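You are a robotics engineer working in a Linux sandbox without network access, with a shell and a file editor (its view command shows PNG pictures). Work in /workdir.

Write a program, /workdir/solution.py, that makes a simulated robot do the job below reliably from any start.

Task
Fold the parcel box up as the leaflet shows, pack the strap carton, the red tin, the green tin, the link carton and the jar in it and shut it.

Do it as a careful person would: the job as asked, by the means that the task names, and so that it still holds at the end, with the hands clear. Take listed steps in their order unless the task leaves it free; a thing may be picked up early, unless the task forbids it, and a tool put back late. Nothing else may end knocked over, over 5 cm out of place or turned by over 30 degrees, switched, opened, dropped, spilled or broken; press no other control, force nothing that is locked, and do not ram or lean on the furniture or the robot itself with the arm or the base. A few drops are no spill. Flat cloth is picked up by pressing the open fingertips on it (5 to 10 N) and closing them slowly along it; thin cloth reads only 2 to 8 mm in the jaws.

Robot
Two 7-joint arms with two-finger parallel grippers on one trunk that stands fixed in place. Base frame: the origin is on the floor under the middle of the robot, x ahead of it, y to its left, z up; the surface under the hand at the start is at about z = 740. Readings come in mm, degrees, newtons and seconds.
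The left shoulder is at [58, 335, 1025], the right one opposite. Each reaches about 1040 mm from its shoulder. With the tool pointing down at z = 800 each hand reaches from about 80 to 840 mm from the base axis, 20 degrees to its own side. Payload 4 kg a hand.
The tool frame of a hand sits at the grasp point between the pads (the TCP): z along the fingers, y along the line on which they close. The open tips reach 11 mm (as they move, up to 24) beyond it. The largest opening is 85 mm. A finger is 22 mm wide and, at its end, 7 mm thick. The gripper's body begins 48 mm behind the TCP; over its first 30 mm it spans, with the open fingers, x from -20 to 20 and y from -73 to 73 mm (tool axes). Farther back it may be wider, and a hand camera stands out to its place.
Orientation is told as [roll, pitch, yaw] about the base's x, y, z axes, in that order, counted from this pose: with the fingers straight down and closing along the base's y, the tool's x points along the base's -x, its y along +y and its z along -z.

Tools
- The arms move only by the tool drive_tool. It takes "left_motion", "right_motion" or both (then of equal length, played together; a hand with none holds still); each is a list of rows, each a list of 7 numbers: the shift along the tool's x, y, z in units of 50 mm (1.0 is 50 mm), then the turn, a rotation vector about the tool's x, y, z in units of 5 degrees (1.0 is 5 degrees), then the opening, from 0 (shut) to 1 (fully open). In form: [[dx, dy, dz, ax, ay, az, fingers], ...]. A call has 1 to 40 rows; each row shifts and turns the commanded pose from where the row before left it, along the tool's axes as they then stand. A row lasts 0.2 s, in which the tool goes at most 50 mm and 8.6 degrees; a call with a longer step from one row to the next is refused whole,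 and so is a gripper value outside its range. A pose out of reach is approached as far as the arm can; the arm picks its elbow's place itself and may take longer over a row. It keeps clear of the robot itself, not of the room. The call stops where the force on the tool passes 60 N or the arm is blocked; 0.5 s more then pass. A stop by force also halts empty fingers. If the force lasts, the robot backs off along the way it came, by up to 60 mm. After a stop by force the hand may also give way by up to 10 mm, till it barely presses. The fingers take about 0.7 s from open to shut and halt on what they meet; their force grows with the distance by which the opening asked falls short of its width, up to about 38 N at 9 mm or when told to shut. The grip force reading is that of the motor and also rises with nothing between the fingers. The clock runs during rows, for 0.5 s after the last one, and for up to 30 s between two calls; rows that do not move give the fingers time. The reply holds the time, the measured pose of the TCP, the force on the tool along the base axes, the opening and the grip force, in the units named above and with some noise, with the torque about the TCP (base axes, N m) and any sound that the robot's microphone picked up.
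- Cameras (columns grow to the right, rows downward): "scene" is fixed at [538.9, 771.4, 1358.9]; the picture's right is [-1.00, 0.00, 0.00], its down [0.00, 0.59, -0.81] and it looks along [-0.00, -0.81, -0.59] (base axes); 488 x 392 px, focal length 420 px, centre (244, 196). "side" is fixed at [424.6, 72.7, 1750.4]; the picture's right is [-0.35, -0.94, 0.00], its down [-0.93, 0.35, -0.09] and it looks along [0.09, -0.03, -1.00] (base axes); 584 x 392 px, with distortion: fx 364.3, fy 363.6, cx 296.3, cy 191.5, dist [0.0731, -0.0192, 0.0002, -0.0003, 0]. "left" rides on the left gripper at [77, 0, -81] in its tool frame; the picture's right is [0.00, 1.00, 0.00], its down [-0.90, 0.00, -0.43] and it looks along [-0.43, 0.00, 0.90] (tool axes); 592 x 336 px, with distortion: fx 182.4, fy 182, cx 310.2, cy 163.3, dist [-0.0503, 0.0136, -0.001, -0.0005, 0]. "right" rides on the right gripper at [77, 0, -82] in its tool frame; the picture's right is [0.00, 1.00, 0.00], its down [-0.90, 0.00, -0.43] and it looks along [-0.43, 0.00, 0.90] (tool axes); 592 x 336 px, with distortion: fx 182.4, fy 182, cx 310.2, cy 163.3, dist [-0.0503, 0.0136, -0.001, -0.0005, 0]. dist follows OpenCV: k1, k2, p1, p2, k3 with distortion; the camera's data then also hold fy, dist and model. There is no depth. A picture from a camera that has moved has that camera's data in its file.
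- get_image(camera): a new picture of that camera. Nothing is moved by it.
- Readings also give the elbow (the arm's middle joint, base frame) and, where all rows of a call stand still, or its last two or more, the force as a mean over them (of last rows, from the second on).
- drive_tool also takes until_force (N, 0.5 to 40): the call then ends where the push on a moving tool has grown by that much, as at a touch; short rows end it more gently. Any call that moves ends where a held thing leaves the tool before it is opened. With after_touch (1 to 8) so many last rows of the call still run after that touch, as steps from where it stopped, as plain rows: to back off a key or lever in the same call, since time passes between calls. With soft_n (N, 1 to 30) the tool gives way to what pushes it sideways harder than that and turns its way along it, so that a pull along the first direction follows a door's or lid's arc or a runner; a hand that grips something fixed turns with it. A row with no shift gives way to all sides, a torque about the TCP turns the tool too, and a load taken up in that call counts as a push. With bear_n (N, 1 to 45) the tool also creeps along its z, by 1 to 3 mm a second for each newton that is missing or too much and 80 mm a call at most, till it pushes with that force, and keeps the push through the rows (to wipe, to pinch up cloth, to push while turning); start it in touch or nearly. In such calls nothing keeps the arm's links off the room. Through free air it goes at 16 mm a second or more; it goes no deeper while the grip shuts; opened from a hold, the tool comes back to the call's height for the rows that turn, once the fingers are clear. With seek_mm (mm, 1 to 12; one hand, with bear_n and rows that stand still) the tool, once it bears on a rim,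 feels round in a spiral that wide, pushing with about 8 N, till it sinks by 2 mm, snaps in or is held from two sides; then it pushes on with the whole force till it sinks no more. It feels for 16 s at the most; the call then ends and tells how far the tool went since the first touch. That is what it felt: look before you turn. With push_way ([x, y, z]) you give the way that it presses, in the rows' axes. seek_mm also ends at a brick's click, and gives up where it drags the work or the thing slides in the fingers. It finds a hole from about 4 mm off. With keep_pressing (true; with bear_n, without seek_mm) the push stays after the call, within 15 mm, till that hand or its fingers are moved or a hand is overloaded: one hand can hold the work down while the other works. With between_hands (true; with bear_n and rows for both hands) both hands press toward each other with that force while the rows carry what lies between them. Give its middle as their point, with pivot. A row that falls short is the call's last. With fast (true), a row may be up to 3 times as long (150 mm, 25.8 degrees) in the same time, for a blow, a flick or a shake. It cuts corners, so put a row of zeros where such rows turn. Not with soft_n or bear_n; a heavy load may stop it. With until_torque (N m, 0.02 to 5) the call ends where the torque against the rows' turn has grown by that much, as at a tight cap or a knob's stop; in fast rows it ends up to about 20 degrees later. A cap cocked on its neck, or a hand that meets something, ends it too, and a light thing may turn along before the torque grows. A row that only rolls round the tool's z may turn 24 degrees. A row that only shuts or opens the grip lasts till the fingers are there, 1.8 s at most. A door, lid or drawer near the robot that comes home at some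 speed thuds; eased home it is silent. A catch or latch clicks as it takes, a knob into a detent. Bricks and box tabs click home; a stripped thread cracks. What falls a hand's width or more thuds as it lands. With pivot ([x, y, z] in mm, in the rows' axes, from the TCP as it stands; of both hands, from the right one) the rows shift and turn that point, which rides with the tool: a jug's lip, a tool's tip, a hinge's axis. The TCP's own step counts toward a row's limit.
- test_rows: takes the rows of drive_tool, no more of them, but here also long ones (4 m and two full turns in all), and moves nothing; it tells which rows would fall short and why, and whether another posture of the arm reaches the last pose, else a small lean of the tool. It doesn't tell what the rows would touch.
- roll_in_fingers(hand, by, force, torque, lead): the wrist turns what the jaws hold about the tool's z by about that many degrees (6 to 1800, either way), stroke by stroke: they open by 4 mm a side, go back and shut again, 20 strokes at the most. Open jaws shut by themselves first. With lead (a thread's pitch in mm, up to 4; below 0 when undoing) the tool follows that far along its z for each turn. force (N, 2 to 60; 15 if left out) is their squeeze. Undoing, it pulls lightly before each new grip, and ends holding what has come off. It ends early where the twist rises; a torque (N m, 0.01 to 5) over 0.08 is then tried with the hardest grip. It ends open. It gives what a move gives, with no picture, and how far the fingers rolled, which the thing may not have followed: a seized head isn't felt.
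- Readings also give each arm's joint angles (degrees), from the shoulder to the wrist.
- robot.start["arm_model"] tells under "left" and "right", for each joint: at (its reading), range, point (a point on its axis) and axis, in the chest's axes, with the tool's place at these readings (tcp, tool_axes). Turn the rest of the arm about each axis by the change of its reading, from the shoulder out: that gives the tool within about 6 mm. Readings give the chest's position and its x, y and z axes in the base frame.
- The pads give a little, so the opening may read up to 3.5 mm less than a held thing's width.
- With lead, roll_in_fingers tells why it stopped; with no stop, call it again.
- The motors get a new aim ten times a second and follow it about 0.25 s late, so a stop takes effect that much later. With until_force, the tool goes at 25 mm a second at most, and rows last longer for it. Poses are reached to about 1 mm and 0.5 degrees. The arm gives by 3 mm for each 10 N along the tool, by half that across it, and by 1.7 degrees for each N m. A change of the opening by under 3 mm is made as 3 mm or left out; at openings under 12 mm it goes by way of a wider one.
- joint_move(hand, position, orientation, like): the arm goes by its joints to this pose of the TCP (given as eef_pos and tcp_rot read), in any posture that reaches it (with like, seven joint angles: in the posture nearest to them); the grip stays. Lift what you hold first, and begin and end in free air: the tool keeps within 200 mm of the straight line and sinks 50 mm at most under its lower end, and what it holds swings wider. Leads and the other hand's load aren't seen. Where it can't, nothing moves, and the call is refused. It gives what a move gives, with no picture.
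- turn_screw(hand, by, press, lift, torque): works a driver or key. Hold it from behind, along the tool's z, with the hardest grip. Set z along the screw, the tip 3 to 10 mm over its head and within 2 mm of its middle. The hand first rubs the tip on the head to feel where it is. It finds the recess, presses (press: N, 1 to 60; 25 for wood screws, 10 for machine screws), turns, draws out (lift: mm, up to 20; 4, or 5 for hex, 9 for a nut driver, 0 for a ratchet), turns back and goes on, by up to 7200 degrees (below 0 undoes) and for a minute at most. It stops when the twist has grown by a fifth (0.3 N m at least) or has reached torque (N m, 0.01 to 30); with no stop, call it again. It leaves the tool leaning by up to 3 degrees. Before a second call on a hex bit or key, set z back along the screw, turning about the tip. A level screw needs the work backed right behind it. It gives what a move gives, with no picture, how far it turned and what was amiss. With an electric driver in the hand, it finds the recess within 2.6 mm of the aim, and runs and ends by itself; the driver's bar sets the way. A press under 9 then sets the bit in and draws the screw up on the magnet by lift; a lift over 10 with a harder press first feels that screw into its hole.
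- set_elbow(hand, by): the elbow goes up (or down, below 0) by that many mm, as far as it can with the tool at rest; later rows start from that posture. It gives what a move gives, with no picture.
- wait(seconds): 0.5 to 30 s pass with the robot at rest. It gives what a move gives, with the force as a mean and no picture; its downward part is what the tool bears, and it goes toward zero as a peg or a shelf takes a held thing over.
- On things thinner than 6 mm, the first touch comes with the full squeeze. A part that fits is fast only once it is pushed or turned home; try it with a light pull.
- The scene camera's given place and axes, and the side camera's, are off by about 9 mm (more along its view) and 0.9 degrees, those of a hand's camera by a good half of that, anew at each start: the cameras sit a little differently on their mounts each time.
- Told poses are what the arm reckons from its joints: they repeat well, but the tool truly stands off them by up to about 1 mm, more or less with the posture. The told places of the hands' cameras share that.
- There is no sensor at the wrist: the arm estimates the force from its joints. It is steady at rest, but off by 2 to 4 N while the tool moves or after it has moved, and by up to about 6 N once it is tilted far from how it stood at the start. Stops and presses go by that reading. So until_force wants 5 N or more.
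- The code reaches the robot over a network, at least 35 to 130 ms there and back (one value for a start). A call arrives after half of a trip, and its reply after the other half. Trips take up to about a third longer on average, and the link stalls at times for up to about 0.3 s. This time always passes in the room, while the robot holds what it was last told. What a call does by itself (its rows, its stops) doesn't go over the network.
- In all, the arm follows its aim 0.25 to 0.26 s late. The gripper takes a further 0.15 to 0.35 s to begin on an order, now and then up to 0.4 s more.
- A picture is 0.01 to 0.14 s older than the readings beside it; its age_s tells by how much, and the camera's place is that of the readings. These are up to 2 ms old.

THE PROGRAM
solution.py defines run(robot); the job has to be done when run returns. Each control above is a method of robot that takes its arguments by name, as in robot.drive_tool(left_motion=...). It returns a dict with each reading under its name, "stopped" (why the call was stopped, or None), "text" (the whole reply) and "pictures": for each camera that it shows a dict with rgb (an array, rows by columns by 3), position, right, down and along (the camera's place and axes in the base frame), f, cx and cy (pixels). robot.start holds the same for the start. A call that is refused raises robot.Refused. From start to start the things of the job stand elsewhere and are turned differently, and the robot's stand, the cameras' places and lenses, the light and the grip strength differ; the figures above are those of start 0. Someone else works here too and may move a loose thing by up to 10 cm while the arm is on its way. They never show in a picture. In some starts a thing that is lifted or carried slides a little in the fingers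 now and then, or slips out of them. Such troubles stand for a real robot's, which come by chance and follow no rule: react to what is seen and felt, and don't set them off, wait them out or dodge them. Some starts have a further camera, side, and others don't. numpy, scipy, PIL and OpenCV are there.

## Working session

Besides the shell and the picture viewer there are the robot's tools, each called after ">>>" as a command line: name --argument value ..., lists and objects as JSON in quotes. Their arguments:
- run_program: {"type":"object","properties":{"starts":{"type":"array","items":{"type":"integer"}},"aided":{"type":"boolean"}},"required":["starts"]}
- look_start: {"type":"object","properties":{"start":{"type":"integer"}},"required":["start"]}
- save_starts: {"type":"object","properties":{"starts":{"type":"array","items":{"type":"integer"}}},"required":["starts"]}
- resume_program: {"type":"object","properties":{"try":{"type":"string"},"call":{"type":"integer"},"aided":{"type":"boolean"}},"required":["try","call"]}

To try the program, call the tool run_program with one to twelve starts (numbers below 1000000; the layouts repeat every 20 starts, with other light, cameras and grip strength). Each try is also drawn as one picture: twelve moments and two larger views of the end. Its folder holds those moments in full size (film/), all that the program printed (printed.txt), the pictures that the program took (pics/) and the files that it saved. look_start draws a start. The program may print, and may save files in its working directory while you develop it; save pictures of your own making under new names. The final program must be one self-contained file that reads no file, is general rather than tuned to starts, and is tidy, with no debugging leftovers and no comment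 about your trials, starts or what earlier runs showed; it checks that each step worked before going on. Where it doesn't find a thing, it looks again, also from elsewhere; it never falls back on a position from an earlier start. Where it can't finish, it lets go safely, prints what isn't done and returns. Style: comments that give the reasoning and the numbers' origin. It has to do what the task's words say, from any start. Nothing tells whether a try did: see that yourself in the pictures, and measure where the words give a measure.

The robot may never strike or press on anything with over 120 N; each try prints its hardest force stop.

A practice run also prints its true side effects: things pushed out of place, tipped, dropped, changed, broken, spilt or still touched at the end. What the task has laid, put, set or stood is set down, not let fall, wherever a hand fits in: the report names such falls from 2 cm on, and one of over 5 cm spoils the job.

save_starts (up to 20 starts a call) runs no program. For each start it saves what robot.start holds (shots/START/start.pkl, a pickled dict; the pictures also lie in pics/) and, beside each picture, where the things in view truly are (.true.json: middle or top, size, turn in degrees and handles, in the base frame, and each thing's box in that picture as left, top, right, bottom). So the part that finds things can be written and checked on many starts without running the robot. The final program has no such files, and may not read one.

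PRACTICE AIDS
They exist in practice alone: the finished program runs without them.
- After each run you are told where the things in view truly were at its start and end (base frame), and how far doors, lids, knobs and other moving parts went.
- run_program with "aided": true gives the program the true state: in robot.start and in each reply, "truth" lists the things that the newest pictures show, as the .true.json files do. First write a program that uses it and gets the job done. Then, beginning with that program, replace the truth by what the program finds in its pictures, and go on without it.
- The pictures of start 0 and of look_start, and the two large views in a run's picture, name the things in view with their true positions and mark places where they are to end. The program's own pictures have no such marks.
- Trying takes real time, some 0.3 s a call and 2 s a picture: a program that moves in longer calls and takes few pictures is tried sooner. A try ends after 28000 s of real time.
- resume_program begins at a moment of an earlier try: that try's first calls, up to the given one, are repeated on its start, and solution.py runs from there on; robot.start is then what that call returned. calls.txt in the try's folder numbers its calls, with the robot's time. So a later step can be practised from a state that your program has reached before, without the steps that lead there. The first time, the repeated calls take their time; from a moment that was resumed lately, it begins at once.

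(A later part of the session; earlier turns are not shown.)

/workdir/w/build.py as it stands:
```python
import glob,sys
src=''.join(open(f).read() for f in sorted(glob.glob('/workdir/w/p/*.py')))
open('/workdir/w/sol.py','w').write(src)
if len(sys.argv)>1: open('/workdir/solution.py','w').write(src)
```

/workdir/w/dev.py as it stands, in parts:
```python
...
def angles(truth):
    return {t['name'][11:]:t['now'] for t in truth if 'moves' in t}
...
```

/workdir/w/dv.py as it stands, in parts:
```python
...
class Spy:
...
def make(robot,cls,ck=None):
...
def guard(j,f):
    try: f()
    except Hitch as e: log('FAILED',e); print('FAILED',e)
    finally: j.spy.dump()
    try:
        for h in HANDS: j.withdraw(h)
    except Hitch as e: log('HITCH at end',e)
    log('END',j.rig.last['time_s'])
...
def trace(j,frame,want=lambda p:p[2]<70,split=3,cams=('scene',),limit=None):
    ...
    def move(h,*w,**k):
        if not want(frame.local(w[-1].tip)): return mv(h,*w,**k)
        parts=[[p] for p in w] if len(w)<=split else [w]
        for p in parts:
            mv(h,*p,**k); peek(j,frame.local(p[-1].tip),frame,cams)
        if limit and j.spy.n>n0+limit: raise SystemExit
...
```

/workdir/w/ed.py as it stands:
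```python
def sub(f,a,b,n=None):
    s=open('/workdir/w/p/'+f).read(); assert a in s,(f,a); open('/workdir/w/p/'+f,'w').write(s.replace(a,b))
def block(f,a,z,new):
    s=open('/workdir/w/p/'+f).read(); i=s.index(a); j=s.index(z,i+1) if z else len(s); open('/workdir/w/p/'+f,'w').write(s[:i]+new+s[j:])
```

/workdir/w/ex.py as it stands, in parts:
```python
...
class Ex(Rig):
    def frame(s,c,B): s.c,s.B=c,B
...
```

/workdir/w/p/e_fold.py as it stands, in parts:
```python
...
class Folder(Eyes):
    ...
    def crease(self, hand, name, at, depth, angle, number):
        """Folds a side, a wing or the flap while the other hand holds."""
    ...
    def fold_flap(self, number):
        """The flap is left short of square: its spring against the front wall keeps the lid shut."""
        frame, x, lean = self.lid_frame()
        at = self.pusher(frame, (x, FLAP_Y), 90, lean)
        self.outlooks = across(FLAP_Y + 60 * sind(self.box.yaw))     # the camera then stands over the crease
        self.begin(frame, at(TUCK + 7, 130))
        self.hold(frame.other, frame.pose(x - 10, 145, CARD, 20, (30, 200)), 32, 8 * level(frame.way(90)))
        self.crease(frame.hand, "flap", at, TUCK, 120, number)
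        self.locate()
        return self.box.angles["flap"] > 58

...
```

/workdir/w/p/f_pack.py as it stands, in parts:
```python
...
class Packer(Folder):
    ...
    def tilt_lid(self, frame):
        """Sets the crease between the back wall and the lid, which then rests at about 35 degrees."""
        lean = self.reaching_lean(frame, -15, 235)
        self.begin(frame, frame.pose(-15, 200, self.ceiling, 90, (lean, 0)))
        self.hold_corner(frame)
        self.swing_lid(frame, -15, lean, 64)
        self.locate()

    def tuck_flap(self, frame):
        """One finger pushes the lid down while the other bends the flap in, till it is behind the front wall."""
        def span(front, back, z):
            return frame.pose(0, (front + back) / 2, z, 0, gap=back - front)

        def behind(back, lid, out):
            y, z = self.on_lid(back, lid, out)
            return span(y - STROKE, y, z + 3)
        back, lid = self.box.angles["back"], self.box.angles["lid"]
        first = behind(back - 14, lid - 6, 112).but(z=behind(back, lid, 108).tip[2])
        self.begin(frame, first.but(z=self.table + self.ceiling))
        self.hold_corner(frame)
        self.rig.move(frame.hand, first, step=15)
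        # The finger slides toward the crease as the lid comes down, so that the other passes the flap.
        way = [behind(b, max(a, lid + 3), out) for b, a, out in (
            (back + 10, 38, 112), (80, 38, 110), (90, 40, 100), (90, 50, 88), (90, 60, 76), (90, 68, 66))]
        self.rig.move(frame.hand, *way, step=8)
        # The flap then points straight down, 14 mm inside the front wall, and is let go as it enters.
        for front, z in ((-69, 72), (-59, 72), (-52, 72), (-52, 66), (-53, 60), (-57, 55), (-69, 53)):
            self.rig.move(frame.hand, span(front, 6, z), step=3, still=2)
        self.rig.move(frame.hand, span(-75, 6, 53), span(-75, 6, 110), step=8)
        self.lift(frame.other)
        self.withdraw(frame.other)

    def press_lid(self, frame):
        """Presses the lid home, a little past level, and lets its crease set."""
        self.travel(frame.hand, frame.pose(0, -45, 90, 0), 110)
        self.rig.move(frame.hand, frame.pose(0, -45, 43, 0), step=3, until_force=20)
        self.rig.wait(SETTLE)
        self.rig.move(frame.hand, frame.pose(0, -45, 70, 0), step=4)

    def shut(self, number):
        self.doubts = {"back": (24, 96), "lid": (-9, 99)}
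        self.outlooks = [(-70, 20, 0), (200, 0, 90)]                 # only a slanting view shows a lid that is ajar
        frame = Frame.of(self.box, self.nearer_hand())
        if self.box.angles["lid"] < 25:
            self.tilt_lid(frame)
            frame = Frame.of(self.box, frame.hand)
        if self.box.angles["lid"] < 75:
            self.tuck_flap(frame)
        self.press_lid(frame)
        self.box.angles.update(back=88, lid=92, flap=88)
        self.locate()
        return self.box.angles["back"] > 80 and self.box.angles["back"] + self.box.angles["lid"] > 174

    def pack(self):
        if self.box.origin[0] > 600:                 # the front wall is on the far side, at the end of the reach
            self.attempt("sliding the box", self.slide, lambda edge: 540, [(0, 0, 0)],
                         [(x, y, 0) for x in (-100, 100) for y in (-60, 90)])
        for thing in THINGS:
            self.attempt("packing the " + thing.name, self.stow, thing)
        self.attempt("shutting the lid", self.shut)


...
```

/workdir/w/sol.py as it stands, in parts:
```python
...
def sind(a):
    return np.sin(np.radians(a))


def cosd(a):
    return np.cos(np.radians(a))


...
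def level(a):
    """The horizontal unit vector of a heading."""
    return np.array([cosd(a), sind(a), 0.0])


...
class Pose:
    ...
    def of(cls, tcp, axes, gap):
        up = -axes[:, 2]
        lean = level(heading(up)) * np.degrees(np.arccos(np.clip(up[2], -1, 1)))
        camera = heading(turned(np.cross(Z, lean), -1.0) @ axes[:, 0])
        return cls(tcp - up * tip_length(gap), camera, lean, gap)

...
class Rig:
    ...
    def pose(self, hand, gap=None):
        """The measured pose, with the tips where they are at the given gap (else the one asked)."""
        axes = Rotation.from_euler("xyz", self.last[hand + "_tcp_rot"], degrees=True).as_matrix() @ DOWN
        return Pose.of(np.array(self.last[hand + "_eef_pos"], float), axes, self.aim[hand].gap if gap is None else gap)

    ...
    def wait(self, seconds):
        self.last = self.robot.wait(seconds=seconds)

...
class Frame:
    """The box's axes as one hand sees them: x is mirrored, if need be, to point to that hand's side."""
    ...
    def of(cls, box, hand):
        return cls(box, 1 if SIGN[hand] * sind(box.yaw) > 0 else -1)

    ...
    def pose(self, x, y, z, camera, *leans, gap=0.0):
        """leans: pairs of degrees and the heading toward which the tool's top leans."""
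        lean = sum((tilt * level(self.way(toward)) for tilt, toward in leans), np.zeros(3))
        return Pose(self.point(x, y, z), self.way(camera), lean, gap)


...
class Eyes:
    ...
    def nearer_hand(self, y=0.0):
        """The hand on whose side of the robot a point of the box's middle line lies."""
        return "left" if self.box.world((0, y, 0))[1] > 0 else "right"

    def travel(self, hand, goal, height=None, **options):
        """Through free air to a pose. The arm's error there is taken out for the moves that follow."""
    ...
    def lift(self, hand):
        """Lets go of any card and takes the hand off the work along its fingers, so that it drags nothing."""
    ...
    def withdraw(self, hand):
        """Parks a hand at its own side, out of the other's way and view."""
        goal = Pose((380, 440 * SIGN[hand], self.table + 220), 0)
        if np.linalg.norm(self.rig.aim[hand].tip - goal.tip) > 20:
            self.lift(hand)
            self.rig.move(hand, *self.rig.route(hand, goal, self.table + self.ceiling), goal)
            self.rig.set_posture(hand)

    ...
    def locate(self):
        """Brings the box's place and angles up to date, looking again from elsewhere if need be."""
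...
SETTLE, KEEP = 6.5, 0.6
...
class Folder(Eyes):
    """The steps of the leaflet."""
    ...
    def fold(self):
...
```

```bash
cd /workdir/w && python3 - <<'F'
from ed import *
sub('f_pack.py','''        self.rig.move(frame.hand, span(-75, 6, 53), span(-75, 6, 110), step=8)
        self.lift(frame.other)
        self.withdraw(frame.other)
''','''        # Only friction holds the lid, and not before its crease has set, so it is kept down till then.
        self.rig.move(frame.hand, span(-75, 6, 53), span(-75, 6, 42), step=3, until_force=15)
        self.rig.wait(SETTLE)
        self.rig.move(frame.hand, span(-75, 6, 60), span(-75, 6, 160), step=8)
        self.box.angles.update(back=88, lid=90)
        self.doubts["flap"] = (-30, 120)
        self.locate()
''')
block('f_pack.py','    def press_lid(','    def pack(','''    def press_lid(self, frame):
        """Presses the lid's edge home, a little past level."""
        self.withdraw(frame.other)
        self.travel(frame.hand, frame.pose(0, -45, 90, 0), 110)
        self.rig.move(frame.hand, frame.pose(0, -45, 43, 0), step=3, until_force=20)
        self.rig.wait(SETTLE)
        self.rig.move(frame.hand, frame.pose(0, -45, 70, 0), step=4)
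        self.box.angles.update(back=88, lid=92)
        self.locate()

    def ajar(self):
        """The lid's angle to the level. Under 15 degrees the flap's edge is below the front wall's top."""
        return 180 - self.box.angles["back"] - self.box.angles["lid"]

    def shut(self, number):
        self.doubts.update(back=(24, 96), lid=(-9, 99))
        self.outlooks = [(-70, 20, 0), (200, 0, 90)]                 # only a slanting view shows a lid that is ajar
        if self.box.angles["lid"] < 25:
            self.tilt_lid(Frame.of(self.box, self.nearer_hand()))
        if self.ajar() > 15 and self.box.angles["flap"] > 45:
            self.tuck_flap(Frame.of(self.box, self.nearer_hand()))
        if self.ajar() <= 15:
            self.press_lid(Frame.of(self.box, self.nearer_hand()))
        return self.ajar() < 6

''')
F
cat > /workdir/solution.py <<'F'
import sys; sys.path.insert(0,'/workdir/w')
from dv import *
import dv
def run(robot):
    j=make(robot,Packer,'/workdir/runs/075_start25/ck17.pkl')
    tf=j.tuck_flap
    def tf2(fr):
        j.box.origin[:2]=[424.4,-2.8]; j.box.yaw=270.3; j.box.angles.update(back=49,lid=37); fr=Frame.of(j.box,fr.hand)
        trace(j,fr,split=9,want=lambda p:p[2]<62 and abs(p[0])<20,cams=('left','right','side')); tf(fr)
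    j.tuck_flap=tf2; dv.HIDE[:]=['back ear','front ear','side','t','i']
    guard(j,lambda:(j.fold(),j.pack()))
F
python3 build.py
```

```text
(no output)
```

>>> resume_program --try "075_start25" --call 488 --aided true

```text
start 25: the program ran to its end; ended at 1274 s after 71 calls; force stops 0; side effects: none; picture: runs/079_start25/film.png
truly, at the start (base frame, mm): parcel box middle [444.0, -42.0, 741.0], turned -102.0 degrees; strap carton middle [380.0, 196.0, 749.0], turned -115.0 degrees; parcel box inside top [446.0, -42.0, 743.0], turned -102.0 degrees; red tin middle [611.0, 256.0, 752.0], turned -151.0 degrees; green tin middle [448.0, -223.0, 752.0], turned 117.0 degrees; link carton middle [684.0, -258.0, 749.0], turned -71.0 degrees; jar middle [435.0, -393.0, 754.0], turned 143.0 degrees; parcel box left side middle [471.0, 83.0, 741.0], turned to 0.0 degrees (shut 90.0, open 0.0); parcel box left front ear middle [380.0, 102.0, 741.0], turned to -0.0 degrees (shut 90.0, open 0.0); parcel box left back ear middle [559.0, 64.0, 741.0], turned to 0.0 degrees (shut 90.0, open 0.0); parcel box front wall middle [356.0, -23.0, 741.0], turned to -0.0 degrees (shut 90.0, open 0.0); parcel box right back ear middle [506.0, -186.0, 741.0], turned to 0.0 degrees (shut 90.0, open 0.0); parcel box right side middle [417.0, -167.0, 741.0], turned to 0.0 degrees (shut 90.0, open 0.0); parcel box wall top middle [331.0, -18.0, 741.0], turned to -0.0 degrees (shut 90.0, open 0.0); parcel box back wall middle [533.0, -61.0, 741.0], turned to -0.0 degrees (shut 90.0, open 0.0); parcel box inner wall middle [307.0, -13.0, 741.0], turned to -0.0 degrees (shut 90.0, open 0.0)
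truly, at the end (base frame, mm): parcel box inside top [426.0, -3.0, 743.0], turned -90.0 degrees; buckle strap middle [383.0, 463.0, 759.0], turned -90.0 degrees; tail strap middle [427.0, 461.0, 759.0], turned -90.0 degrees; strap rest middle [405.0, 460.0, 748.0], turned -90.0 degrees; sanding block middle [410.0, 590.0, 751.0], turned -10.0 degrees; dish middle [530.0, 425.0, 747.0], turned -90.0 degrees; deep steel case middle [522.0, 650.0, 768.0], turned -90.0 degrees; parcel box right side middle [423.0, -110.0, 763.0], turned to 89.4 degrees (shut 90.0, open 0.0); parcel box right lid wing middle [428.0, -105.0, 768.0], turned to 93.3 degrees (shut 90.0, open 0.0); watch leaflet middle [703.0, 630.0, 873.0], turned -90.0 degrees; parcel box left side middle [425.0, 103.0, 763.0], turned to 89.2 degrees (shut 90.0, open 0.0); parcel box left lid wing middle [430.0, 95.0, 768.0], turned to 100.9 degrees (shut 90.0, open 0.0); dial movement middle [458.0, 800.0, 760.0], turned -160.0 degrees
truly, parts that move: parcel box left side turns from 90 (shut) to 0 (open) degrees: 0 at the start, 0 to 89.3 on the way, 89.2 at the end; parcel box left front ear turns from 90 (shut) to 0 (open) degrees: -0 at the start, -0 to -0 on the way, -0 at the end; parcel box left back ear turns from 90 (shut) to 0 (open) degrees: 0 at the start, 0 to 90.1 on the way, 89.3 at the end; parcel box front wall turns from 90 (shut) to 0 (open) degrees: -0 at the start, -0 to 89.4 on the way, 89.3 at the end; parcel box right back ear turns from 90 (shut) to 0 (open) degrees: 0 at the start, 0 to 89.3 on the way, 89.3 at the end; parcel box right side turns from 90 (shut) to 0 (open) degrees: 0 at the start, 0 to 89.5 on the way, 89.4 at the end; parcel box wall top turns from 90 (shut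) to 0 (open) degrees: -0 at the start, -0 to 89.6 on the way, 89.6 at the end; parcel box back wall turns from 90 (shut) to 0 (open) degrees: -0 at the start, -0 to 90.6 on the way, 87.1 at the end
```

```bash
cd /workdir/w && ./lg 1 | cut -c1-230
```

```text
== /workdir/runs/079_start25
STEP 17 call 488 t=1132 shutting the lid []
  pic1 n506 share 0.97 box [423.6  -0.8] 270.1 err [ 1.2 -0.6] -0.1 back=55 lid=29(34)
  [  0.  -23.5  60. ] n521 l[-108.9  -59.5   43.4] F[-1.9 -3.4 27.5] r[  0.5 -23.2  62.8] F[ 1.4 -2.1  5.9] g59.2 | [ 0.2 -0.4  1. ] -0.3 t0 front=89 back=86 lid=80 flap=106 W-=102 W+=94
  [ -0.  -25.5  55. ] n525 l[-108.9  -59.4   43.4] F[-1.8 -3.2 27.4] r[  0.2 -25.6  57.1] F[-0.1 -2.8  3.5] g62.8 | [ 0.2 -0.4  1. ] -0.3 t0 front=89 back=86 lid=85 flap=91 W-=101 W+=93
  [  0.  -31.5  53. ] n529 l[-109.   -59.4   43.3] F[-1.8 -3.2 27.4] r[  0.3 -30.2  54.7] F[1.6 0.9 3.3] g75.6 | [ 0.2 -0.4  1. ] -0.3 t0 front=89 back=87 lid=85 flap=91 W-=101 W+=93
  [  0.  -34.5  53. ] n533 l[-108.9  -59.4   43.3] F[-1.6 -3.1 27.5] r[  0.3 -34.2  54.2] F[-0.5 -0.8  1.3] g81.5 | [ 0.2 -0.4  2. ] -0.3 t0 front=89 back=86 lid=86 flap=91 W-=101 W+=93
  [  0.  -34.5  42. ] n537 l[-108.9  -59.3   43.3] F[-2.1 -3.1 28.2] r[  0.2 -30.2  48. ] F[0.  0.2 9. ] g83.5 | [ 0.2 -0.4  1. ] -0.3 t0 front=89 back=87 lid=88 flap=90 W-=101 W+=93
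  pic18 n546 share 0.98 box [425.9  -2.1] 269.9 err [ 0.9 -1.9] 0.1 BE+=84(89) flap=69 back=93 lid=90(85)
  [ -1.  -43.5  43. ] n551 r[ -1.3 -43.1  45. ] F[-0.  -2.5  2.2] | [ 0.2 -0.4  1. ] -0.3 t0 front=89 back=87 lid=93 flap=86 W-=101 W+=93
  pic23 n558 share 1.00 box [425.5  -1.7] 269.9 err [ 1.3 -1.5] 0.1 BE+=85(89) flap=69 back=90 lid=93
END 1273.7
```

```bash
cd /workdir/w && for d in ../runs/07[345]*; do echo "$d: $(grep -A8 'folding the flap' $d/log.txt | grep -o 'flap=[0-9()-]*' | tr '\n' ' ') | $(grep -A3 'folding a wing' $d/log.txt | grep -o 'W[-+]=[0-9()-]*' | tr '\n' ' ')"; done; python3 - <<'F'
import sys; sys.path.insert(0,'/workdir/w')
from sol import *
# clearance between the front finger and the flap's edge along the tuck
ol=Folder.on_lid
for flap in (58,62,66,73):
    out=[]
    for b,a,o in ((60,38,112),(80,38,110),(90,40,100),(90,50,88),(90,60,76),(90,68,66)):
        y,z=ol(b,a,o); cy,cz=ol(b,a,128); t=b+a+flap
        ty,tz=cy+35*cosd(t),cz+35*sind(t)
        out.append(f"({min(ty,cy)-(y-85.3):.0f},{tz-(z+3):.0f})")
    print(flap,*out)
F
```

```text
../runs/073_start102:  | 
../runs/073_start204:  | 
../runs/073_start308:  | 
../runs/073_start409:  | 
../runs/073_start510:  | 
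../runs/073_start613:  | 
../runs/074_start14:  | 
../runs/075_start20: flap=71(72)  | W-=93 W+=93(93) 
../runs/075_start21:  | 
../runs/075_start22: flap=71(72)  | W-=95(94) W+=94(94) 
../runs/075_start23: flap=0 flap=66(66)  | W-=95(95) W+=94(92) 
../runs/075_start24:  | 
../runs/075_start25:  | 
../runs/075_start26: flap=72(70)  | W-=94(93) W+=97(96) 
58 (51,27) (42,15) (33,14) (21,12) (9,7) (-1,-0)
62 (50,25) (42,13) (33,11) (22,10) (11,4) (1,-2)
66 (49,22) (42,10) (34,9) (23,7) (12,2) (3,-4)
73 (49,18) (42,6) (35,5) (25,4) (15,-1) (6,-7)
```

```bash
cd /workdir/w && python3 - <<'F'
from ed import *
sub('e_fold.py','self.crease(frame.hand, "flap", at, TUCK, 120, number)','self.crease(frame.hand, "flap", at, TUCK, 114 + 2 * number, number)')
F
./mk; cat ../solution.py
```

```text
import sys; sys.path.insert(0,'/workdir/w')
from dv import *
import dv
def run(robot):
    j=make(robot,Packer,None)
    
    guard(j,lambda:(j.survey(),j.fold(),j.pack()))
```

>>> run_program --starts '[20,21,23,24,27,28,29,30]' --aided true

```text
start 20: the program ran to its end; ended at 1291 s after 531 calls; force stops 0; side effects: none; picture: runs/080_start20/film.png
truly, at the start (base frame, mm): parcel box middle [448.0, 89.0, 741.0], turned -124.0 degrees; strap carton middle [559.0, 292.0, 749.0], turned -64.0 degrees; parcel box inside top [449.0, 88.0, 743.0], turned -124.0 degrees; red tin middle [723.0, 312.0, 752.0], turned -42.0 degrees; green tin middle [434.0, -157.0, 752.0], turned 77.0 degrees; link carton middle [637.0, -208.0, 749.0], turned -95.0 degrees; jar middle [735.0, -154.0, 754.0], turned 5.0 degrees; parcel box right lid wing middle [529.0, -110.0, 741.0], turned to 0.0 degrees (shut 90.0, open 0.0); parcel box right back ear middle [450.0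, -68.0, 741.0], turned to 0.0 degrees (shut 90.0, open 0.0); parcel box lid middle [593.0, -11.0, 741.0], turned to -0.0 degrees (shut 90.0, open 0.0); parcel box lid flap middle [660.0, -57.0, 741.0], turned to 0.0 degrees (shut 90.0, open 0.0); parcel box left side middle [521.0, 194.0, 741.0], turned to 0.0 degrees (shut 90.0, open 0.0); parcel box left front ear middle [444.0, 247.0, 741.0], turned to -0.0 degrees (shut 90.0, open 0.0); parcel box back wall middle [523.0, 37.0, 741.0], turned to -0.0 degrees (shut 90.0, open 0.0); parcel box right side middle [376.0, -17.0, 741.0], turned to 0.0 degrees (shut 90.0, open 0.0); parcel box left back ear middle [595.0, 143.0, 741.0], turned to 0.0 degrees (shut 90.0, open 0.0)
truly, at the end (base frame, mm): parcel box middle [424.0, -7.0, 741.0], turned -90.0 degrees; strap carton middle [400.0, 31.0, 752.0], turned -90.0 degrees; parcel box inside top [425.0, -7.0, 743.0], turned -90.0 degrees; red tin middle [448.0, 44.0, 755.0], turned -42.0 degrees; green tin middle [450.0, -56.0, 755.0], turned 2.0 degrees; link carton middle [397.0, -60.0, 752.0], turned 0.0 degrees; jar middle [456.0, -8.0, 757.0], turned 80.0 degrees; buckle strap middle [383.0, 513.0, 759.0], turned -90.0 degrees; tail strap middle [427.0, 511.0, 759.0], turned -90.0 degrees; strap rest middle [405.0, 510.0, 748.0], turned -90.0 degrees; dish middle [529.0, 479.0, 747.0], turned -89.0 degrees; sanding block middle [410.0, 640.0, 751.0], turned -10.0 degrees; deep steel case middle [522.0, 700.0, 768.0], turned -90.0 degrees; parcel box right side middle [424.0, -114.0, 763.0], turned to 89.3 degrees (shut 90.0, open 0.0); parcel box right lid wing middle [429.0, -109.0, 767.0], turned to 91.8 degrees (shut 90.0, open 0.0); parcel box left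 side middle [423.0, 99.0, 763.0], turned to 89.3 degrees (shut 90.0, open 0.0)
truly, parts that move: parcel box right lid wing turns from 90 (shut) to 0 (open) degrees: 0 at the start, 0 to 157.5 on the way, 91.8 at the end; parcel box right back ear turns from 90 (shut) to 0 (open) degrees: 0 at the start, -28.9 to 144.7 on the way, 89.4 at the end; parcel box lid turns from 90 (shut) to 0 (open) degrees: -0 at the start, -0 to 93.9 on the way, 93.9 at the end; parcel box lid flap turns from 90 (shut) to 0 (open) degrees: 0 at the start, 0 to 128.8 on the way, 85.7 at the end; parcel box left side turns from 90 (shut) to 0 (open) degrees: 0 at the start, 0 to 146.6 on the way, 89.3 at the end; parcel box left front ear turns from 90 (shut) to 0 (open) degrees: -0 at the start, -27.9 to 142.7 on the way, 89.5 at the end; parcel box back wall turns from 90 (shut) to 0 (open) degrees: -0 at the start, -0.3 to 50.3 on the way, 50.3 at the end; parcel box right side turns from 90 (shut) to 0 (open) degrees: 0 at the start, 0 to 146.8 on the way, 89.3 at the end
packing the jar: the fingers missed it

start 21: the program ran to its end; ended at 1219 s after 473 calls; force stops 0; side effects: none; picture: runs/080_start21/film.png
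truly, at the start (base frame, mm): parcel box middle [499.0, -126.0, 741.0], turned 68.0 degrees; strap carton middle [643.0, 75.0, 749.0], turned 33.0 degrees; parcel box inside top [497.0, -125.0, 743.0], turned 68.0 degrees; red tin middle [400.0, 125.0, 752.0], turned 15.0 degrees; green tin middle [313.0, -398.0, 752.0], turned -61.0 degrees; link carton middle [452.0, -329.0, 749.0], turned 171.0 degrees; jar middle [335.0, -295.0, 754.0], turned 106.0 degrees; parcel box right lid wing middle [377.0, 51.0, 741.0], turned to 0.0 degrees (shut 90.0, open 0.0); parcel box right back ear middle [463.0, 27.0, 741.0], turned to 0.0 degrees (shut 90.0, open 0.0); parcel box left side middle [451.0, -244.0, 741.0], turned to 0.0 degrees (shut 90.0, open 0.0); parcel box lid middle [335.0, -60.0, 741.0], turned to -0.0 degrees (shut 90.0, open 0.0); parcel box left front ear middle [537.0, -279.0, 741.0], turned to -0.0 degrees (shut 90.0, open 0.0); parcel box lid flap middle [260.0, -29.0, 741.0], turned to 0.0 degrees (shut 90.0, open 0.0); parcel box back wall middle [414.0, -92.0, 741.0], turned to -0.0 degrees (shut 90.0, open 0.0); parcel box left back ear middle [367.0, -210.0, 741.0], turned to 0.0 degrees (shut 90.0, open 0.0); parcel box right side middle [547.0, -7.0, 741.0], turned to 0.0 degrees (shut 90.0, open 0.0)
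truly, at the end (base frame, mm): parcel box middle [530.0, -51.0, 741.0], turned 88.0 degrees; strap carton middle [556.0, -91.0, 752.0], turned -92.0 degrees; parcel box inside top [529.0, -51.0, 743.0], turned 88.0 degrees; red tin middle [504.0, -100.0, 755.0], turned 45.0 degrees; green tin middle [508.0, -1.0, 755.0], turned -48.0 degrees; link carton middle [559.0, 1.0, 752.0], turned 177.0 degrees; jar middle [498.0, -48.0, 757.0], turned -167.0 degrees; tail strap middle [377.0, 361.0, 759.0], turned -90.0 degrees; sanding block middle [360.0, 490.0, 751.0], turned -10.0 degrees; buckle strap middle [333.0, 363.0, 759.0], turned -90.0 degrees; strap rest middle [355.0, 360.0, 748.0], turned -90.0 degrees; deep steel case middle [472.0, 550.0, 768.0], turned -90.0 degrees; dish middle [480.0, 325.0, 747.0], turned -90.0 degrees; watch leaflet middle [653.0, 530.0, 873.0], turned -90.0 degrees; parcel box left lid wing middle [390.0, -147.0, 829.0], turned to 95.6 degrees (shut 90.0, open 0.0); parcel box left side middle [527.0, -158.0, 763.0], turned to 89.4 degrees (shut 90.0, open 0.0)
truly, parts that move: parcel box right lid wing turns from 90 (shut) to 0 (open) degrees: 0 at the start, 0 to 157.8 on the way, 93 at the end; parcel box right back ear turns from 90 (shut) to 0 (open) degrees: 0 at the start, -23.2 to 145.9 on the way, 85.7 at the end; parcel box left side turns from 90 (shut) to 0 (open) degrees: 0 at the start, 0 to 149.8 on the way, 89.4 at the end; parcel box lid turns from 90 (shut) to 0 (open) degrees: -0 at the start, -0.5 to 16.9 on the way, 5.3 at the end; parcel box left front ear turns from 90 (shut) to 0 (open) degrees: -0 at the start, -41.3 to 144 on the way, 89.5 at the end; parcel box lid flap turns from 90 (shut) to 0 (open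) degrees: 0 at the start, 0 to 110.5 on the way, 64.1 at the end; parcel box back wall turns from 90 (shut) to 0 (open) degrees: -0 at the start, -0.4 to 41.4 on the way, 40.8 at the end; parcel box left back ear turns from 90 (shut) to 0 (open) degrees: 0 at the start, -41.3 to 138.9 on the way, 85.1 at the end
shutting the lid: the holding hand found nothing to press on
shutting the lid: the holding hand found nothing to press on
shutting the lid: the holding hand found nothing to press on
shutting the lid: the holding hand found nothing to press on
shutting the lid: the holding hand found nothing to press on
FAILED shutting the lid did not work

start 23: the program ran to its end; ended at 1622 s after 665 calls; force stops 0; side effects: none; picture: runs/080_start23/film.png
truly, at the start (base frame, mm): parcel box middle [578.0, -27.0, 741.0], turned 100.0 degrees; strap carton middle [599.0, 208.0, 749.0], turned -149.0 degrees; parcel box inside top [576.0, -27.0, 743.0], turned 100.0 degrees; red tin middle [420.0, 139.0, 752.0], turned -112.0 degrees; green tin middle [562.0, -354.0, 752.0], turned 89.0 degrees; link carton middle [462.0, -320.0, 749.0], turned 40.0 degrees; jar middle [753.0, -165.0, 754.0], turned -96.0 degrees; parcel box right side middle [556.0, 99.0, 741.0], turned to 0.0 degrees (shut 90.0, open 0.0); parcel box right back ear middle [467.0, 84.0, 741.0], turned to 0.0 degrees (shut 90.0, open 0.0); parcel box right front ear middle [648.0, 115.0, 741.0], turned to -0.0 degrees (shut 90.0, open 0.0); parcel box right lid wing middle [381.0, 60.0, 741.0], turned to 0.0 degrees (shut 90.0, open 0.0); parcel box back wall middle [488.0, -42.0, 741.0], turned to -0.0 degrees (shut 90.0, open 0.0); parcel box front wall middle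 [667.0, -12.0, 741.0], turned to -0.0 degrees (shut 90.0, open 0.0); parcel box wall top middle [692.0, -8.0, 741.0], turned to -0.0 degrees (shut 90.0, open 0.0); parcel box left lid wing middle [421.0, -173.0, 741.0], turned to 0.0 degrees (shut 90.0, open 0.0); dish middle [580.0, 375.0, 747.0], turned -90.0 degrees
truly, at the end (base frame, mm): parcel box middle [545.0, -1.0, 741.0], turned 91.0 degrees; strap carton middle [572.0, -38.0, 752.0], turned 91.0 degrees; parcel box inside top [543.0, -1.0, 743.0], turned 91.0 degrees; red tin middle [522.0, -49.0, 755.0], turned 172.0 degrees; green tin middle [519.0, 49.0, 755.0], turned 90.0 degrees; link carton middle [573.0, 52.0, 752.0], turned 0.0 degrees; jar middle [511.0, -2.0, 757.0], turned -20.0 degrees; buckle strap middle [433.0, 413.0, 759.0], turned -90.0 degrees; tail strap middle [477.0, 411.0, 759.0], turned -90.0 degrees; strap rest middle [455.0, 410.0, 748.0], turned -90.0 degrees; sanding block middle [460.0, 540.0, 751.0], turned -10.0 degrees; dish middle [580.0, 375.0, 747.0], turned -90.0 degrees; watch leaflet middle [753.0, 580.0, 873.0], turned -90.0 degrees; parcel box left back ear middle [480.0, -84.0, 763.0], turned to 89.3 degrees (shut 90.0, open 0.0); parcel box left side middle [547.0, -107.0, 763.0], turned to 89.6 degrees (shut 90.0, open 0.0); parcel box left lid wing middle [541.0, -102.0, 766.0], turned to 93.8 degrees (shut 90.0, open 0.0)
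truly, parts that move: parcel box right side turns from 90 (shut) to 0 (open) degrees: 0 at the start, 0 to 146.4 on the way, 89.6 at the end; parcel box right back ear turns from 90 (shut) to 0 (open) degrees: 0 at the start, -27.9 to 145.8 on the way, 89.3 at the end; parcel box right front ear turns from 90 (shut) to 0 (open) degrees: -0 at the start, -27.9 to 144.5 on the way, 89.5 at the end; parcel box right lid wing turns from 90 (shut) to 0 (open) degrees: 0 at the start, 0 to 156.8 on the way, 91.7 at the end; parcel box back wall turns from 90 (shut) to 0 (open) degrees: -0 at the start, -1.1 to 87.2 on the way, 87.2 at the end; parcel box front wall turns from 90 (shut) to 0 (open) degrees: -0 at the start, -0.1 to 91 on the way, 89.3 at the end; parcel box wall top turns from 90 (shut) to 0 (open) degrees: -0 at the start, -0 to 98.5 on the way, 89.7 at the end; parcel box left lid wing turns from 90 (shut) to 0 (open) degrees: 0 at the start, 0 to 160.4 on the way, 93.8 at the end
packing the red tin: it is no longer where it was
packing the red tin: it is no longer where it was
packing the red tin: it is no longer where it was
packing the red tin: it is no longer where it was
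shutting the lid: the holding hand found nothing to press on
shutting the lid: the holding hand found nothing to press on
shutting the lid: the holding hand found nothing to press on

start 24: the program ran to its end; ended at 1157 s after 464 calls; force stops 0; side effects: none; picture: runs/080_start24/film.png
truly, at the start (base frame, mm): parcel box middle [461.0, -7.0, 741.0], turned -124.0 degrees; strap carton middle [652.0, 202.0, 749.0], turned 143.0 degrees; parcel box inside top [462.0, -8.0, 743.0], turned -124.0 degrees; red tin middle [421.0, 213.0, 752.0], turned 105.0 degrees; green tin middle [431.0, -277.0, 752.0], turned -168.0 degrees; link carton middle [523.0, -330.0, 749.0], turned -83.0 degrees; jar middle [696.0, -241.0, 754.0], turned -1.0 degrees; parcel box right lid wing middle [543.0, -205.0, 741.0], turned to 0.0 degrees (shut 90.0, open 0.0); parcel box left front ear middle [455.0, 151.0, 741.0], turned to -0.0 degrees (shut 90.0, open 0.0); parcel box right back ear middle [464.0, -163.0, 741.0], turned to 0.0 degrees (shut 90.0, open 0.0); parcel box left side middle [532.0, 99.0, 741.0], turned to 0.0 degrees (shut 90.0, open 0.0); parcel box lid flap middle [674.0, -151.0, 741.0], turned to 0.0 degrees (shut 90.0, open 0.0); parcel box left back ear middle [607.0, 49.0, 741.0], turned to 0.0 degrees (shut 90.0, open 0.0); parcel box lid middle [607.0, -105.0, 741.0], turned to -0.0 degrees (shut 90.0, open 0.0); parcel box front wall middle [385.0, 44.0, 741.0], turned to -0.0 degrees (shut 90.0, open 0.0); parcel box wall top middle [365.0, 58.0, 741.0], turned to -0.0 degrees (shut 90.0, open 0.0)
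truly, at the end (base frame, mm): parcel box middle [419.0, -10.0, 741.0], turned -89.0 degrees; strap carton middle [395.0, 27.0, 752.0], turned 91.0 degrees; parcel box inside top [421.0, -10.0, 743.0], turned -89.0 degrees; red tin middle [445.0, 40.0, 755.0], turned 121.0 degrees; green tin middle [444.0, -58.0, 755.0], turned 178.0 degrees; link carton middle [394.0, -62.0, 752.0], turned 1.0 degrees; jar middle [452.0, -10.0, 757.0], turned 76.0 degrees; buckle strap middle [383.0, 463.0, 759.0], turned -90.0 degrees; tail strap middle [427.0, 461.0, 759.0], turned -90.0 degrees; strap rest middle [405.0, 460.0, 748.0], turned -90.0 degrees; dish middle [530.0, 425.0, 747.0], turned -90.0 degrees; parcel box right side middle [421.0, -117.0, 763.0], turned to 89.4 degrees (shut 90.0, open 0.0); parcel box right lid wing middle [425.0, -112.0, 768.0], turned to 91.3 degrees (shut 90.0, open 0.0); watch leaflet middle [703.0, 630.0, 873.0], turned -90.0 degrees; parcel box left side middle [418.0, 97.0, 763.0], turned to 89.3 degrees (shut 90.0, open 0.0); parcel box right front ear middle [355.0, -90.0, 763.0], turned to 89.5 degrees (shut 90.0, open 0.0)
truly, parts that move: parcel box right lid wing turns from 90 (shut) to 0 (open) degrees: 0 at the start, 0 to 156.5 on the way, 91.3 at the end; parcel box left front ear turns from 90 (shut) to 0 (open) degrees: -0 at the start, -27.9 to 144.2 on the way, 89.5 at the end; parcel box right back ear turns from 90 (shut) to 0 (open) degrees: 0 at the start, -32.6 to 144.5 on the way, 89.3 at the end; parcel box left side turns from 90 (shut) to 0 (open) degrees: 0 at the start, 0 to 146.4 on the way, 89.3 at the end; parcel box lid flap turns from 90 (shut) to 0 (open) degrees: 0 at the start, 0 to 116.1 on the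 way, 86 at the end; parcel box left back ear turns from 90 (shut) to 0 (open) degrees: 0 at the start, -27.9 to 142 on the way, 89.3 at the end; parcel box lid turns from 90 (shut) to 0 (open) degrees: -0 at the start, -0.1 to 93.5 on the way, 93.5 at the end; parcel box front wall turns from 90 (shut) to 0 (open) degrees: -0 at the start, -0.1 to 91.2 on the way, 89.3 at the end
sliding the box: stopped in row 13 (right hand): the arm was blocked (upper arm on something outside); the commanded pose is now the measured one
sliding the box: stopped in row 14 (right hand): the arm was blocked (upper arm on something outside); the commanded pose is now the measured one

start 27: the program ran to its end; ended at 1259 s after 514 calls; force stops 0; side effects: none; picture: runs/080_start27/film.png
truly, at the start (base frame, mm): parcel box middle [565.0, -55.0, 741.0], turned 83.0 degrees; strap carton middle [576.0, 240.0, 749.0], turned 97.0 degrees; parcel box inside top [564.0, -55.0, 743.0], turned 83.0 degrees; red tin middle [447.0, 220.0, 752.0], turned -68.0 degrees; green tin middle [468.0, -247.0, 752.0], turned 31.0 degrees; link carton middle [745.0, -194.0, 749.0], turned 52.0 degrees; jar middle [549.0, -268.0, 754.0], turned -35.0 degrees; parcel box left side middle [549.0, -182.0, 741.0], turned to 0.0 degrees (shut 90.0, open 0.0); parcel box left front ear middle [641.0, -194.0, 741.0], turned to -0.0 degrees (shut 90.0, open 0.0); parcel box left back ear middle [460.0, -171.0, 741.0], turned to 0.0 degrees (shut 90.0, open 0.0); parcel box right back ear middle [492.0, 83.0, 741.0], turned to 0.0 degrees (shut 90.0, open 0.0); parcel box right side middle [582.0, 72.0, 741.0], turned to 0.0 degrees (shut 90.0, open 0.0); parcel box right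 lid wing middle [403.0, 85.0, 741.0], turned to 0.0 degrees (shut 90.0, open 0.0); parcel box left lid wing middle [373.0, -150.0, 741.0], turned to 0.0 degrees (shut 90.0, open 0.0); parcel box right front ear middle [674.0, 60.0, 741.0], turned to -0.0 degrees (shut 90.0, open 0.0); parcel box back wall middle [475.0, -44.0, 741.0], turned to -0.0 degrees (shut 90.0, open 0.0)
truly, at the end (base frame, mm): parcel box middle [540.0, -10.0, 741.0], turned 89.0 degrees; strap carton middle [564.0, -50.0, 752.0], turned 89.0 degrees; parcel box inside top [538.0, -10.0, 743.0], turned 89.0 degrees; red tin middle [518.0, -60.0, 755.0], turned -65.0 degrees; green tin middle [516.0, 40.0, 755.0], turned 15.0 degrees; link carton middle [567.0, 42.0, 752.0], turned -1.0 degrees; jar middle [507.0, -8.0, 757.0], turned 39.0 degrees; buckle strap middle [433.0, 463.0, 759.0], turned -90.0 degrees; tail strap middle [477.0, 461.0, 759.0], turned -90.0 degrees; strap rest middle [455.0, 460.0, 748.0], turned -90.0 degrees; sanding block middle [460.0, 590.0, 751.0], turned -10.0 degrees; dish middle [580.0, 425.0, 747.0], turned -90.0 degrees; parcel box left side middle [538.0, -116.0, 763.0], turned to 89.6 degrees (shut 90.0, open 0.0); parcel box left back ear middle [473.0, -91.0, 763.0], turned to 89.3 degrees (shut 90.0, open 0.0); parcel box left lid wing middle [533.0, -111.0, 765.0], turned to 92.7 degrees (shut 90.0, open 0.0); parcel box right back ear middle [475.0, 74.0, 763.0], turned to 89.3 degrees (shut 90.0, open 0.0)
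truly, parts that move: parcel box left side turns from 90 (shut) to 0 (open) degrees: 0 at the start, 0 to 147.2 on the way, 89.6 at the end; parcel box left front ear turns from 90 (shut) to 0 (open) degrees: -0 at the start, -30.7 to 146.1 on the way, 89.5 at the end; parcel box left back ear turns from 90 (shut) to 0 (open) degrees: 0 at the start, -30.6 to 140.7 on the way, 89.3 at the end; parcel box right back ear turns from 90 (shut) to 0 (open) degrees: 0 at the start, -27.4 to 140.7 on the way, 89.3 at the end; parcel box right side turns from 90 (shut) to 0 (open) degrees: 0 at the start, 0 to 145.9 on the way, 89.6 at the end; parcel box right lid wing turns from 90 (shut) to 0 (open) degrees: 0 at the start, 0 to 156.5 on the way, 91.1 at the end; parcel box left lid wing turns from 90 (shut) to 0 (open) degrees: 0 at the start, 0 to 159.1 on the way, 92.7 at the end; parcel box right front ear turns from 90 (shut) to 0 (open) degrees: -0 at the start, -27.4 to 143.6 on the way, 89.5 at the end
shutting the lid: the holding hand found nothing to press on
shutting the lid: the holding hand found nothing to press on
shutting the lid: the holding hand found nothing to press on

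start 28: the program ran to its end; ended at 1157 s after 471 calls; force stops 0; side effects: none; picture: runs/080_start28/film.png
truly, at the start (base frame, mm): parcel box middle [423.0, -93.0, 741.0], turned -55.0 degrees; strap carton middle [392.0, 163.0, 749.0], turned 155.0 degrees; parcel box inside top [424.0, -92.0, 743.0], turned -55.0 degrees; red tin middle [272.0, 211.0, 752.0], turned -159.0 degrees; green tin middle [402.0, -343.0, 752.0], turned -135.0 degrees; link carton middle [627.0, -255.0, 749.0], turned -65.0 degrees; jar middle [266.0, -309.0, 754.0], turned 168.0 degrees; parcel box left lid wing middle [502.0, 107.0, 741.0], turned to 0.0 degrees (shut 90.0, open 0.0); parcel box lid middle [567.0, 9.0, 741.0], turned to -0.0 degrees (shut 90.0, open 0.0); parcel box lid flap middle [634.0, 55.0, 741.0], turned to 0.0 degrees (shut 90.0, open 0.0); parcel box left back ear middle [423.0, 64.0, 741.0], turned to 0.0 degrees (shut 90.0, open 0.0); parcel box back wall middle [497.0, -40.0, 741.0], turned to -0.0 degrees (shut 90.0, open 0.0); parcel box left side middle [349.0, 12.0, 741.0], turned to 0.0 degrees (shut 90.0, open 0.0); parcel box right lid wing middle [637.0, -87.0, 741.0], turned to 0.0 degrees (shut 90.0, open 0.0); parcel box right front ear middle [420.0, -251.0, 741.0], turned to -0.0 degrees (shut 90.0, open 0.0); dish middle [430.0, 325.0, 747.0], turned -90.0 degrees
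truly, at the end (base frame, mm): parcel box middle [417.0, 8.0, 741.0], turned -88.0 degrees; strap carton middle [392.0, 46.0, 752.0], turned 93.0 degrees; parcel box inside top [419.0, 8.0, 743.0], turned -88.0 degrees; red tin middle [440.0, 58.0, 755.0], turned -127.0 degrees; green tin middle [443.0, -39.0, 755.0], turned -133.0 degrees; link carton middle [394.0, -43.0, 752.0], turned 3.0 degrees; jar middle [450.0, 11.0, 757.0], turned -100.0 degrees; tail strap middle [327.0, 361.0, 759.0], turned -90.0 degrees; deep steel case middle [422.0, 550.0, 768.0], turned -90.0 degrees; buckle strap middle [283.0, 363.0, 759.0], turned -90.0 degrees; strap rest middle [305.0, 360.0, 748.0], turned -90.0 degrees; dish middle [430.0, 325.0, 747.0], turned -90.0 degrees; watch leaflet middle [603.0, 530.0, 873.0], turned -90.0 degrees; dial movement middle [358.0, 700.0, 760.0], turned -160.0 degrees; watch parts board middle [330.0, 735.0, 749.0], turned -90.0 degrees; parcel box left side middle [413.0, 115.0, 763.0], turned to 89.6 degrees (shut 90.0, open 0.0)
truly, parts that move: parcel box left lid wing turns from 90 (shut) to 0 (open) degrees: 0 at the start, 0 to 158.2 on the way, 92.2 at the end; parcel box lid turns from 90 (shut) to 0 (open) degrees: -0 at the start, -0 to 93.7 on the way, 93.7 at the end; parcel box lid flap turns from 90 (shut) to 0 (open) degrees: 0 at the start, 0 to 123.8 on the way, 85.8 at the end; parcel box left back ear turns from 90 (shut) to 0 (open) degrees: 0 at the start, -41.4 to 142.6 on the way, 89.3 at the end; parcel box back wall turns from 90 (shut) to 0 (open) degrees: -0 at the start, -0.2 to 87.1 on the way, 87.1 at the end; parcel box left side turns from 90 (shut) to 0 (open) degrees: 0 at the start, 0 to 149.9 on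 the way, 89.6 at the end; parcel box right lid wing turns from 90 (shut) to 0 (open) degrees: 0 at the start, 0 to 159.7 on the way, 93.1 at the end; parcel box right front ear turns from 90 (shut) to 0 (open) degrees: -0 at the start, -27.9 to 143.5 on the way, 89.5 at the end
packing the link carton: the fingers missed it

start 29: the program ran to its end; ended at 1123 s after 445 calls; force stops 0; side effects: none; picture: runs/080_start29/film.png
truly, at the start (base frame, mm): parcel box middle [530.0, -82.0, 741.0], turned -82.0 degrees; strap carton middle [523.0, 156.0, 749.0], turned -24.0 degrees; parcel box inside top [532.0, -81.0, 743.0], turned -82.0 degrees; red tin middle [448.0, 247.0, 752.0], turned 150.0 degrees; green tin middle [567.0, -266.0, 752.0], turned 78.0 degrees; link carton middle [550.0, -365.0, 749.0], turned 2.0 degrees; jar middle [739.0, -259.0, 754.0], turned -162.0 degrees; parcel box right front ear middle [455.0, -221.0, 741.0], turned to -0.0 degrees (shut 90.0, open 0.0); parcel box right side middle [547.0, -209.0, 741.0], turned to 0.0 degrees (shut 90.0, open 0.0); parcel box left front ear middle [421.0, 33.0, 741.0], turned to -0.0 degrees (shut 90.0, open 0.0); parcel box left side middle [513.0, 45.0, 741.0], turned to 0.0 degrees (shut 90.0, open 0.0); parcel box left back ear middle [602.0, 57.0, 741.0], turned to 0.0 degrees (shut 90.0, open 0.0); parcel box wall top middle [415.0, -97.0, 741.0], turned to -0.0 degrees (shut 90.0, open 0.0); parcel box front wall middle [440.0, -94.0, 741.0], turned to -0.0 degrees (shut 90.0, open 0.0); parcel box inner wall middle [391.0, -101.0, 741.0], turned to 0.0 degrees (shut 90.0, open 0.0); parcel box right back ear middle [637.0, -196.0, 741.0], turned to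 0.0 degrees (shut 90.0, open 0.0)
truly, at the end (base frame, mm): parcel box middle [426.0, -9.0, 741.0], turned -92.0 degrees; strap carton middle [404.0, 31.0, 752.0], turned -93.0 degrees; parcel box inside top [427.0, -10.0, 743.0], turned -92.0 degrees; red tin middle [454.0, 38.0, 755.0], turned 162.0 degrees; green tin middle [449.0, -61.0, 755.0], turned 75.0 degrees; link carton middle [396.0, -61.0, 752.0], turned -3.0 degrees; jar middle [458.0, -11.0, 757.0], turned -76.0 degrees; buckle strap middle [383.0, 413.0, 759.0], turned -90.0 degrees; tail strap middle [427.0, 411.0, 759.0], turned -90.0 degrees; strap rest middle [405.0, 410.0, 748.0], turned -90.0 degrees; sanding block middle [410.0, 540.0, 751.0], turned -10.0 degrees; dish middle [530.0, 375.0, 747.0], turned -90.0 degrees; deep steel case middle [522.0, 600.0, 768.0], turned -90.0 degrees; watch leaflet middle [703.0, 580.0, 873.0], turned -90.0 degrees; parcel box right side middle [421.0, -116.0, 763.0], turned to 89.4 degrees (shut 90.0, open 0.0); parcel box right lid wing middle [426.0, -111.0, 768.0], turned to 91.1 degrees (shut 90.0, open 0.0)
truly, parts that move: parcel box right front ear turns from 90 (shut) to 0 (open) degrees: -0 at the start, -41.9 to 139.4 on the way, 89.5 at the end; parcel box right side turns from 90 (shut) to 0 (open) degrees: 0 at the start, 0 to 150 on the way, 89.4 at the end; parcel box left front ear turns from 90 (shut) to 0 (open) degrees: -0 at the start, -27.9 to 142.2 on the way, 89.5 at the end; parcel box left side turns from 90 (shut) to 0 (open) degrees: 0 at the start, 0 to 146.4 on the way, 89.2 at the end; parcel box left back ear turns from 90 (shut) to 0 (open) degrees: 0 at the start, -27.9 to 143.4 on the way, 89.3 at the end; parcel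 box wall top turns from 90 (shut) to 0 (open) degrees: -0 at the start, -0 to 98.9 on the way, 89.6 at the end; parcel box front wall turns from 90 (shut) to 0 (open) degrees: -0 at the start, -0.1 to 91 on the way, 89.3 at the end; parcel box inner wall turns from 90 (shut) to 0 (open) degrees: 0 at the start, 0 to 109 on the way, 89.5 at the end

start 30: the program ran to its end; ended at 1151 s after 467 calls; force stops 0; side effects: none; picture: runs/080_start30/film.png
truly, at the start (base frame, mm): parcel box middle [355.0, 38.0, 741.0], turned -120.0 degrees; strap carton middle [539.0, 252.0, 749.0], turned -106.0 degrees; parcel box inside top [356.0, 37.0, 743.0], turned -120.0 degrees; red tin middle [262.0, 233.0, 752.0], turned 27.0 degrees; green tin middle [445.0, -305.0, 752.0], turned 179.0 degrees; link carton middle [365.0, -318.0, 749.0], turned 174.0 degrees; jar middle [378.0, -204.0, 754.0], turned -26.0 degrees; parcel box right lid wing middle [451.0, -154.0, 741.0], turned to 0.0 degrees (shut 90.0, open 0.0); parcel box left side middle [419.0, 149.0, 741.0], turned to 0.0 degrees (shut 90.0, open 0.0); parcel box left back ear middle [496.0, 104.0, 741.0], turned to 0.0 degrees (shut 90.0, open 0.0); parcel box right back ear middle [369.0, -118.0, 741.0], turned to 0.0 degrees (shut 90.0, open 0.0); parcel box lid flap middle [577.0, -90.0, 741.0], turned to 0.0 degrees (shut 90.0, open 0.0); parcel box left front ear middle [338.0, 195.0, 741.0], turned to -0.0 degrees (shut 90.0, open 0.0); parcel box lid middle [507.0, -50.0, 741.0], turned to -0.0 degrees (shut 90.0, open 0.0); parcel box back wall middle [433.0, -7.0, 741.0], turned to -0.0 degrees (shut 90.0, open 0.0); parcel box front wall middle [276.0, 84.0, 741.0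], turned to -0.0 degrees (shut 90.0, open 0.0)
truly, at the end (base frame, mm): parcel box middle [412.0, 8.0, 741.0], turned -88.0 degrees; strap carton middle [385.0, 46.0, 752.0], turned 93.0 degrees; parcel box inside top [414.0, 8.0, 743.0], turned -88.0 degrees; red tin middle [435.0, 58.0, 755.0], turned 60.0 degrees; green tin middle [439.0, -41.0, 755.0], turned -178.0 degrees; link carton middle [389.0, -43.0, 752.0], turned -178.0 degrees; jar middle [444.0, 11.0, 757.0], turned 36.0 degrees; tail strap middle [327.0, 511.0, 759.0], turned -90.0 degrees; dish middle [430.0, 475.0, 747.0], turned -90.0 degrees; buckle strap middle [283.0, 513.0, 759.0], turned -90.0 degrees; strap rest middle [305.0, 510.0, 748.0], turned -90.0 degrees; sanding block middle [310.0, 640.0, 751.0], turned -10.0 degrees; watch leaflet middle [604.0, 680.0, 873.0], turned -90.0 degrees; parcel box left side middle [409.0, 114.0, 763.0], turned to 89.4 degrees (shut 90.0, open 0.0); parcel box left lid wing middle [413.0, 110.0, 767.0], turned to 90.9 degrees (shut 90.0, open 0.0); parcel box right side middle [415.0, -99.0, 763.0], turned to 89.6 degrees (shut 90.0, open 0.0)
truly, parts that move: parcel box right lid wing turns from 90 (shut) to 0 (open) degrees: 0 at the start, 0 to 158.9 on the way, 92.6 at the end; parcel box left side turns from 90 (shut) to 0 (open) degrees: 0 at the start, 0 to 147.9 on the way, 89.4 at the end; parcel box left back ear turns from 90 (shut) to 0 (open) degrees: 0 at the start, -33.5 to 143 on the way, 89.3 at the end; parcel box right back ear turns from 90 (shut) to 0 (open) degrees: 0 at the start, -37 to 143.8 on the way, 89.3 at the end; parcel box lid flap turns from 90 (shut) to 0 (open) degrees: 0 at the start, 0 to 126.2 on the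 way, 85.6 at the end; parcel box left front ear turns from 90 (shut) to 0 (open) degrees: -0 at the start, -33.6 to 140.1 on the way, 89.5 at the end; parcel box lid turns from 90 (shut) to 0 (open) degrees: -0 at the start, -0.1 to 93.9 on the way, 93.9 at the end; parcel box back wall turns from 90 (shut) to 0 (open) degrees: -0 at the start, -0.2 to 87.1 on the way, 87.1 at the end
```

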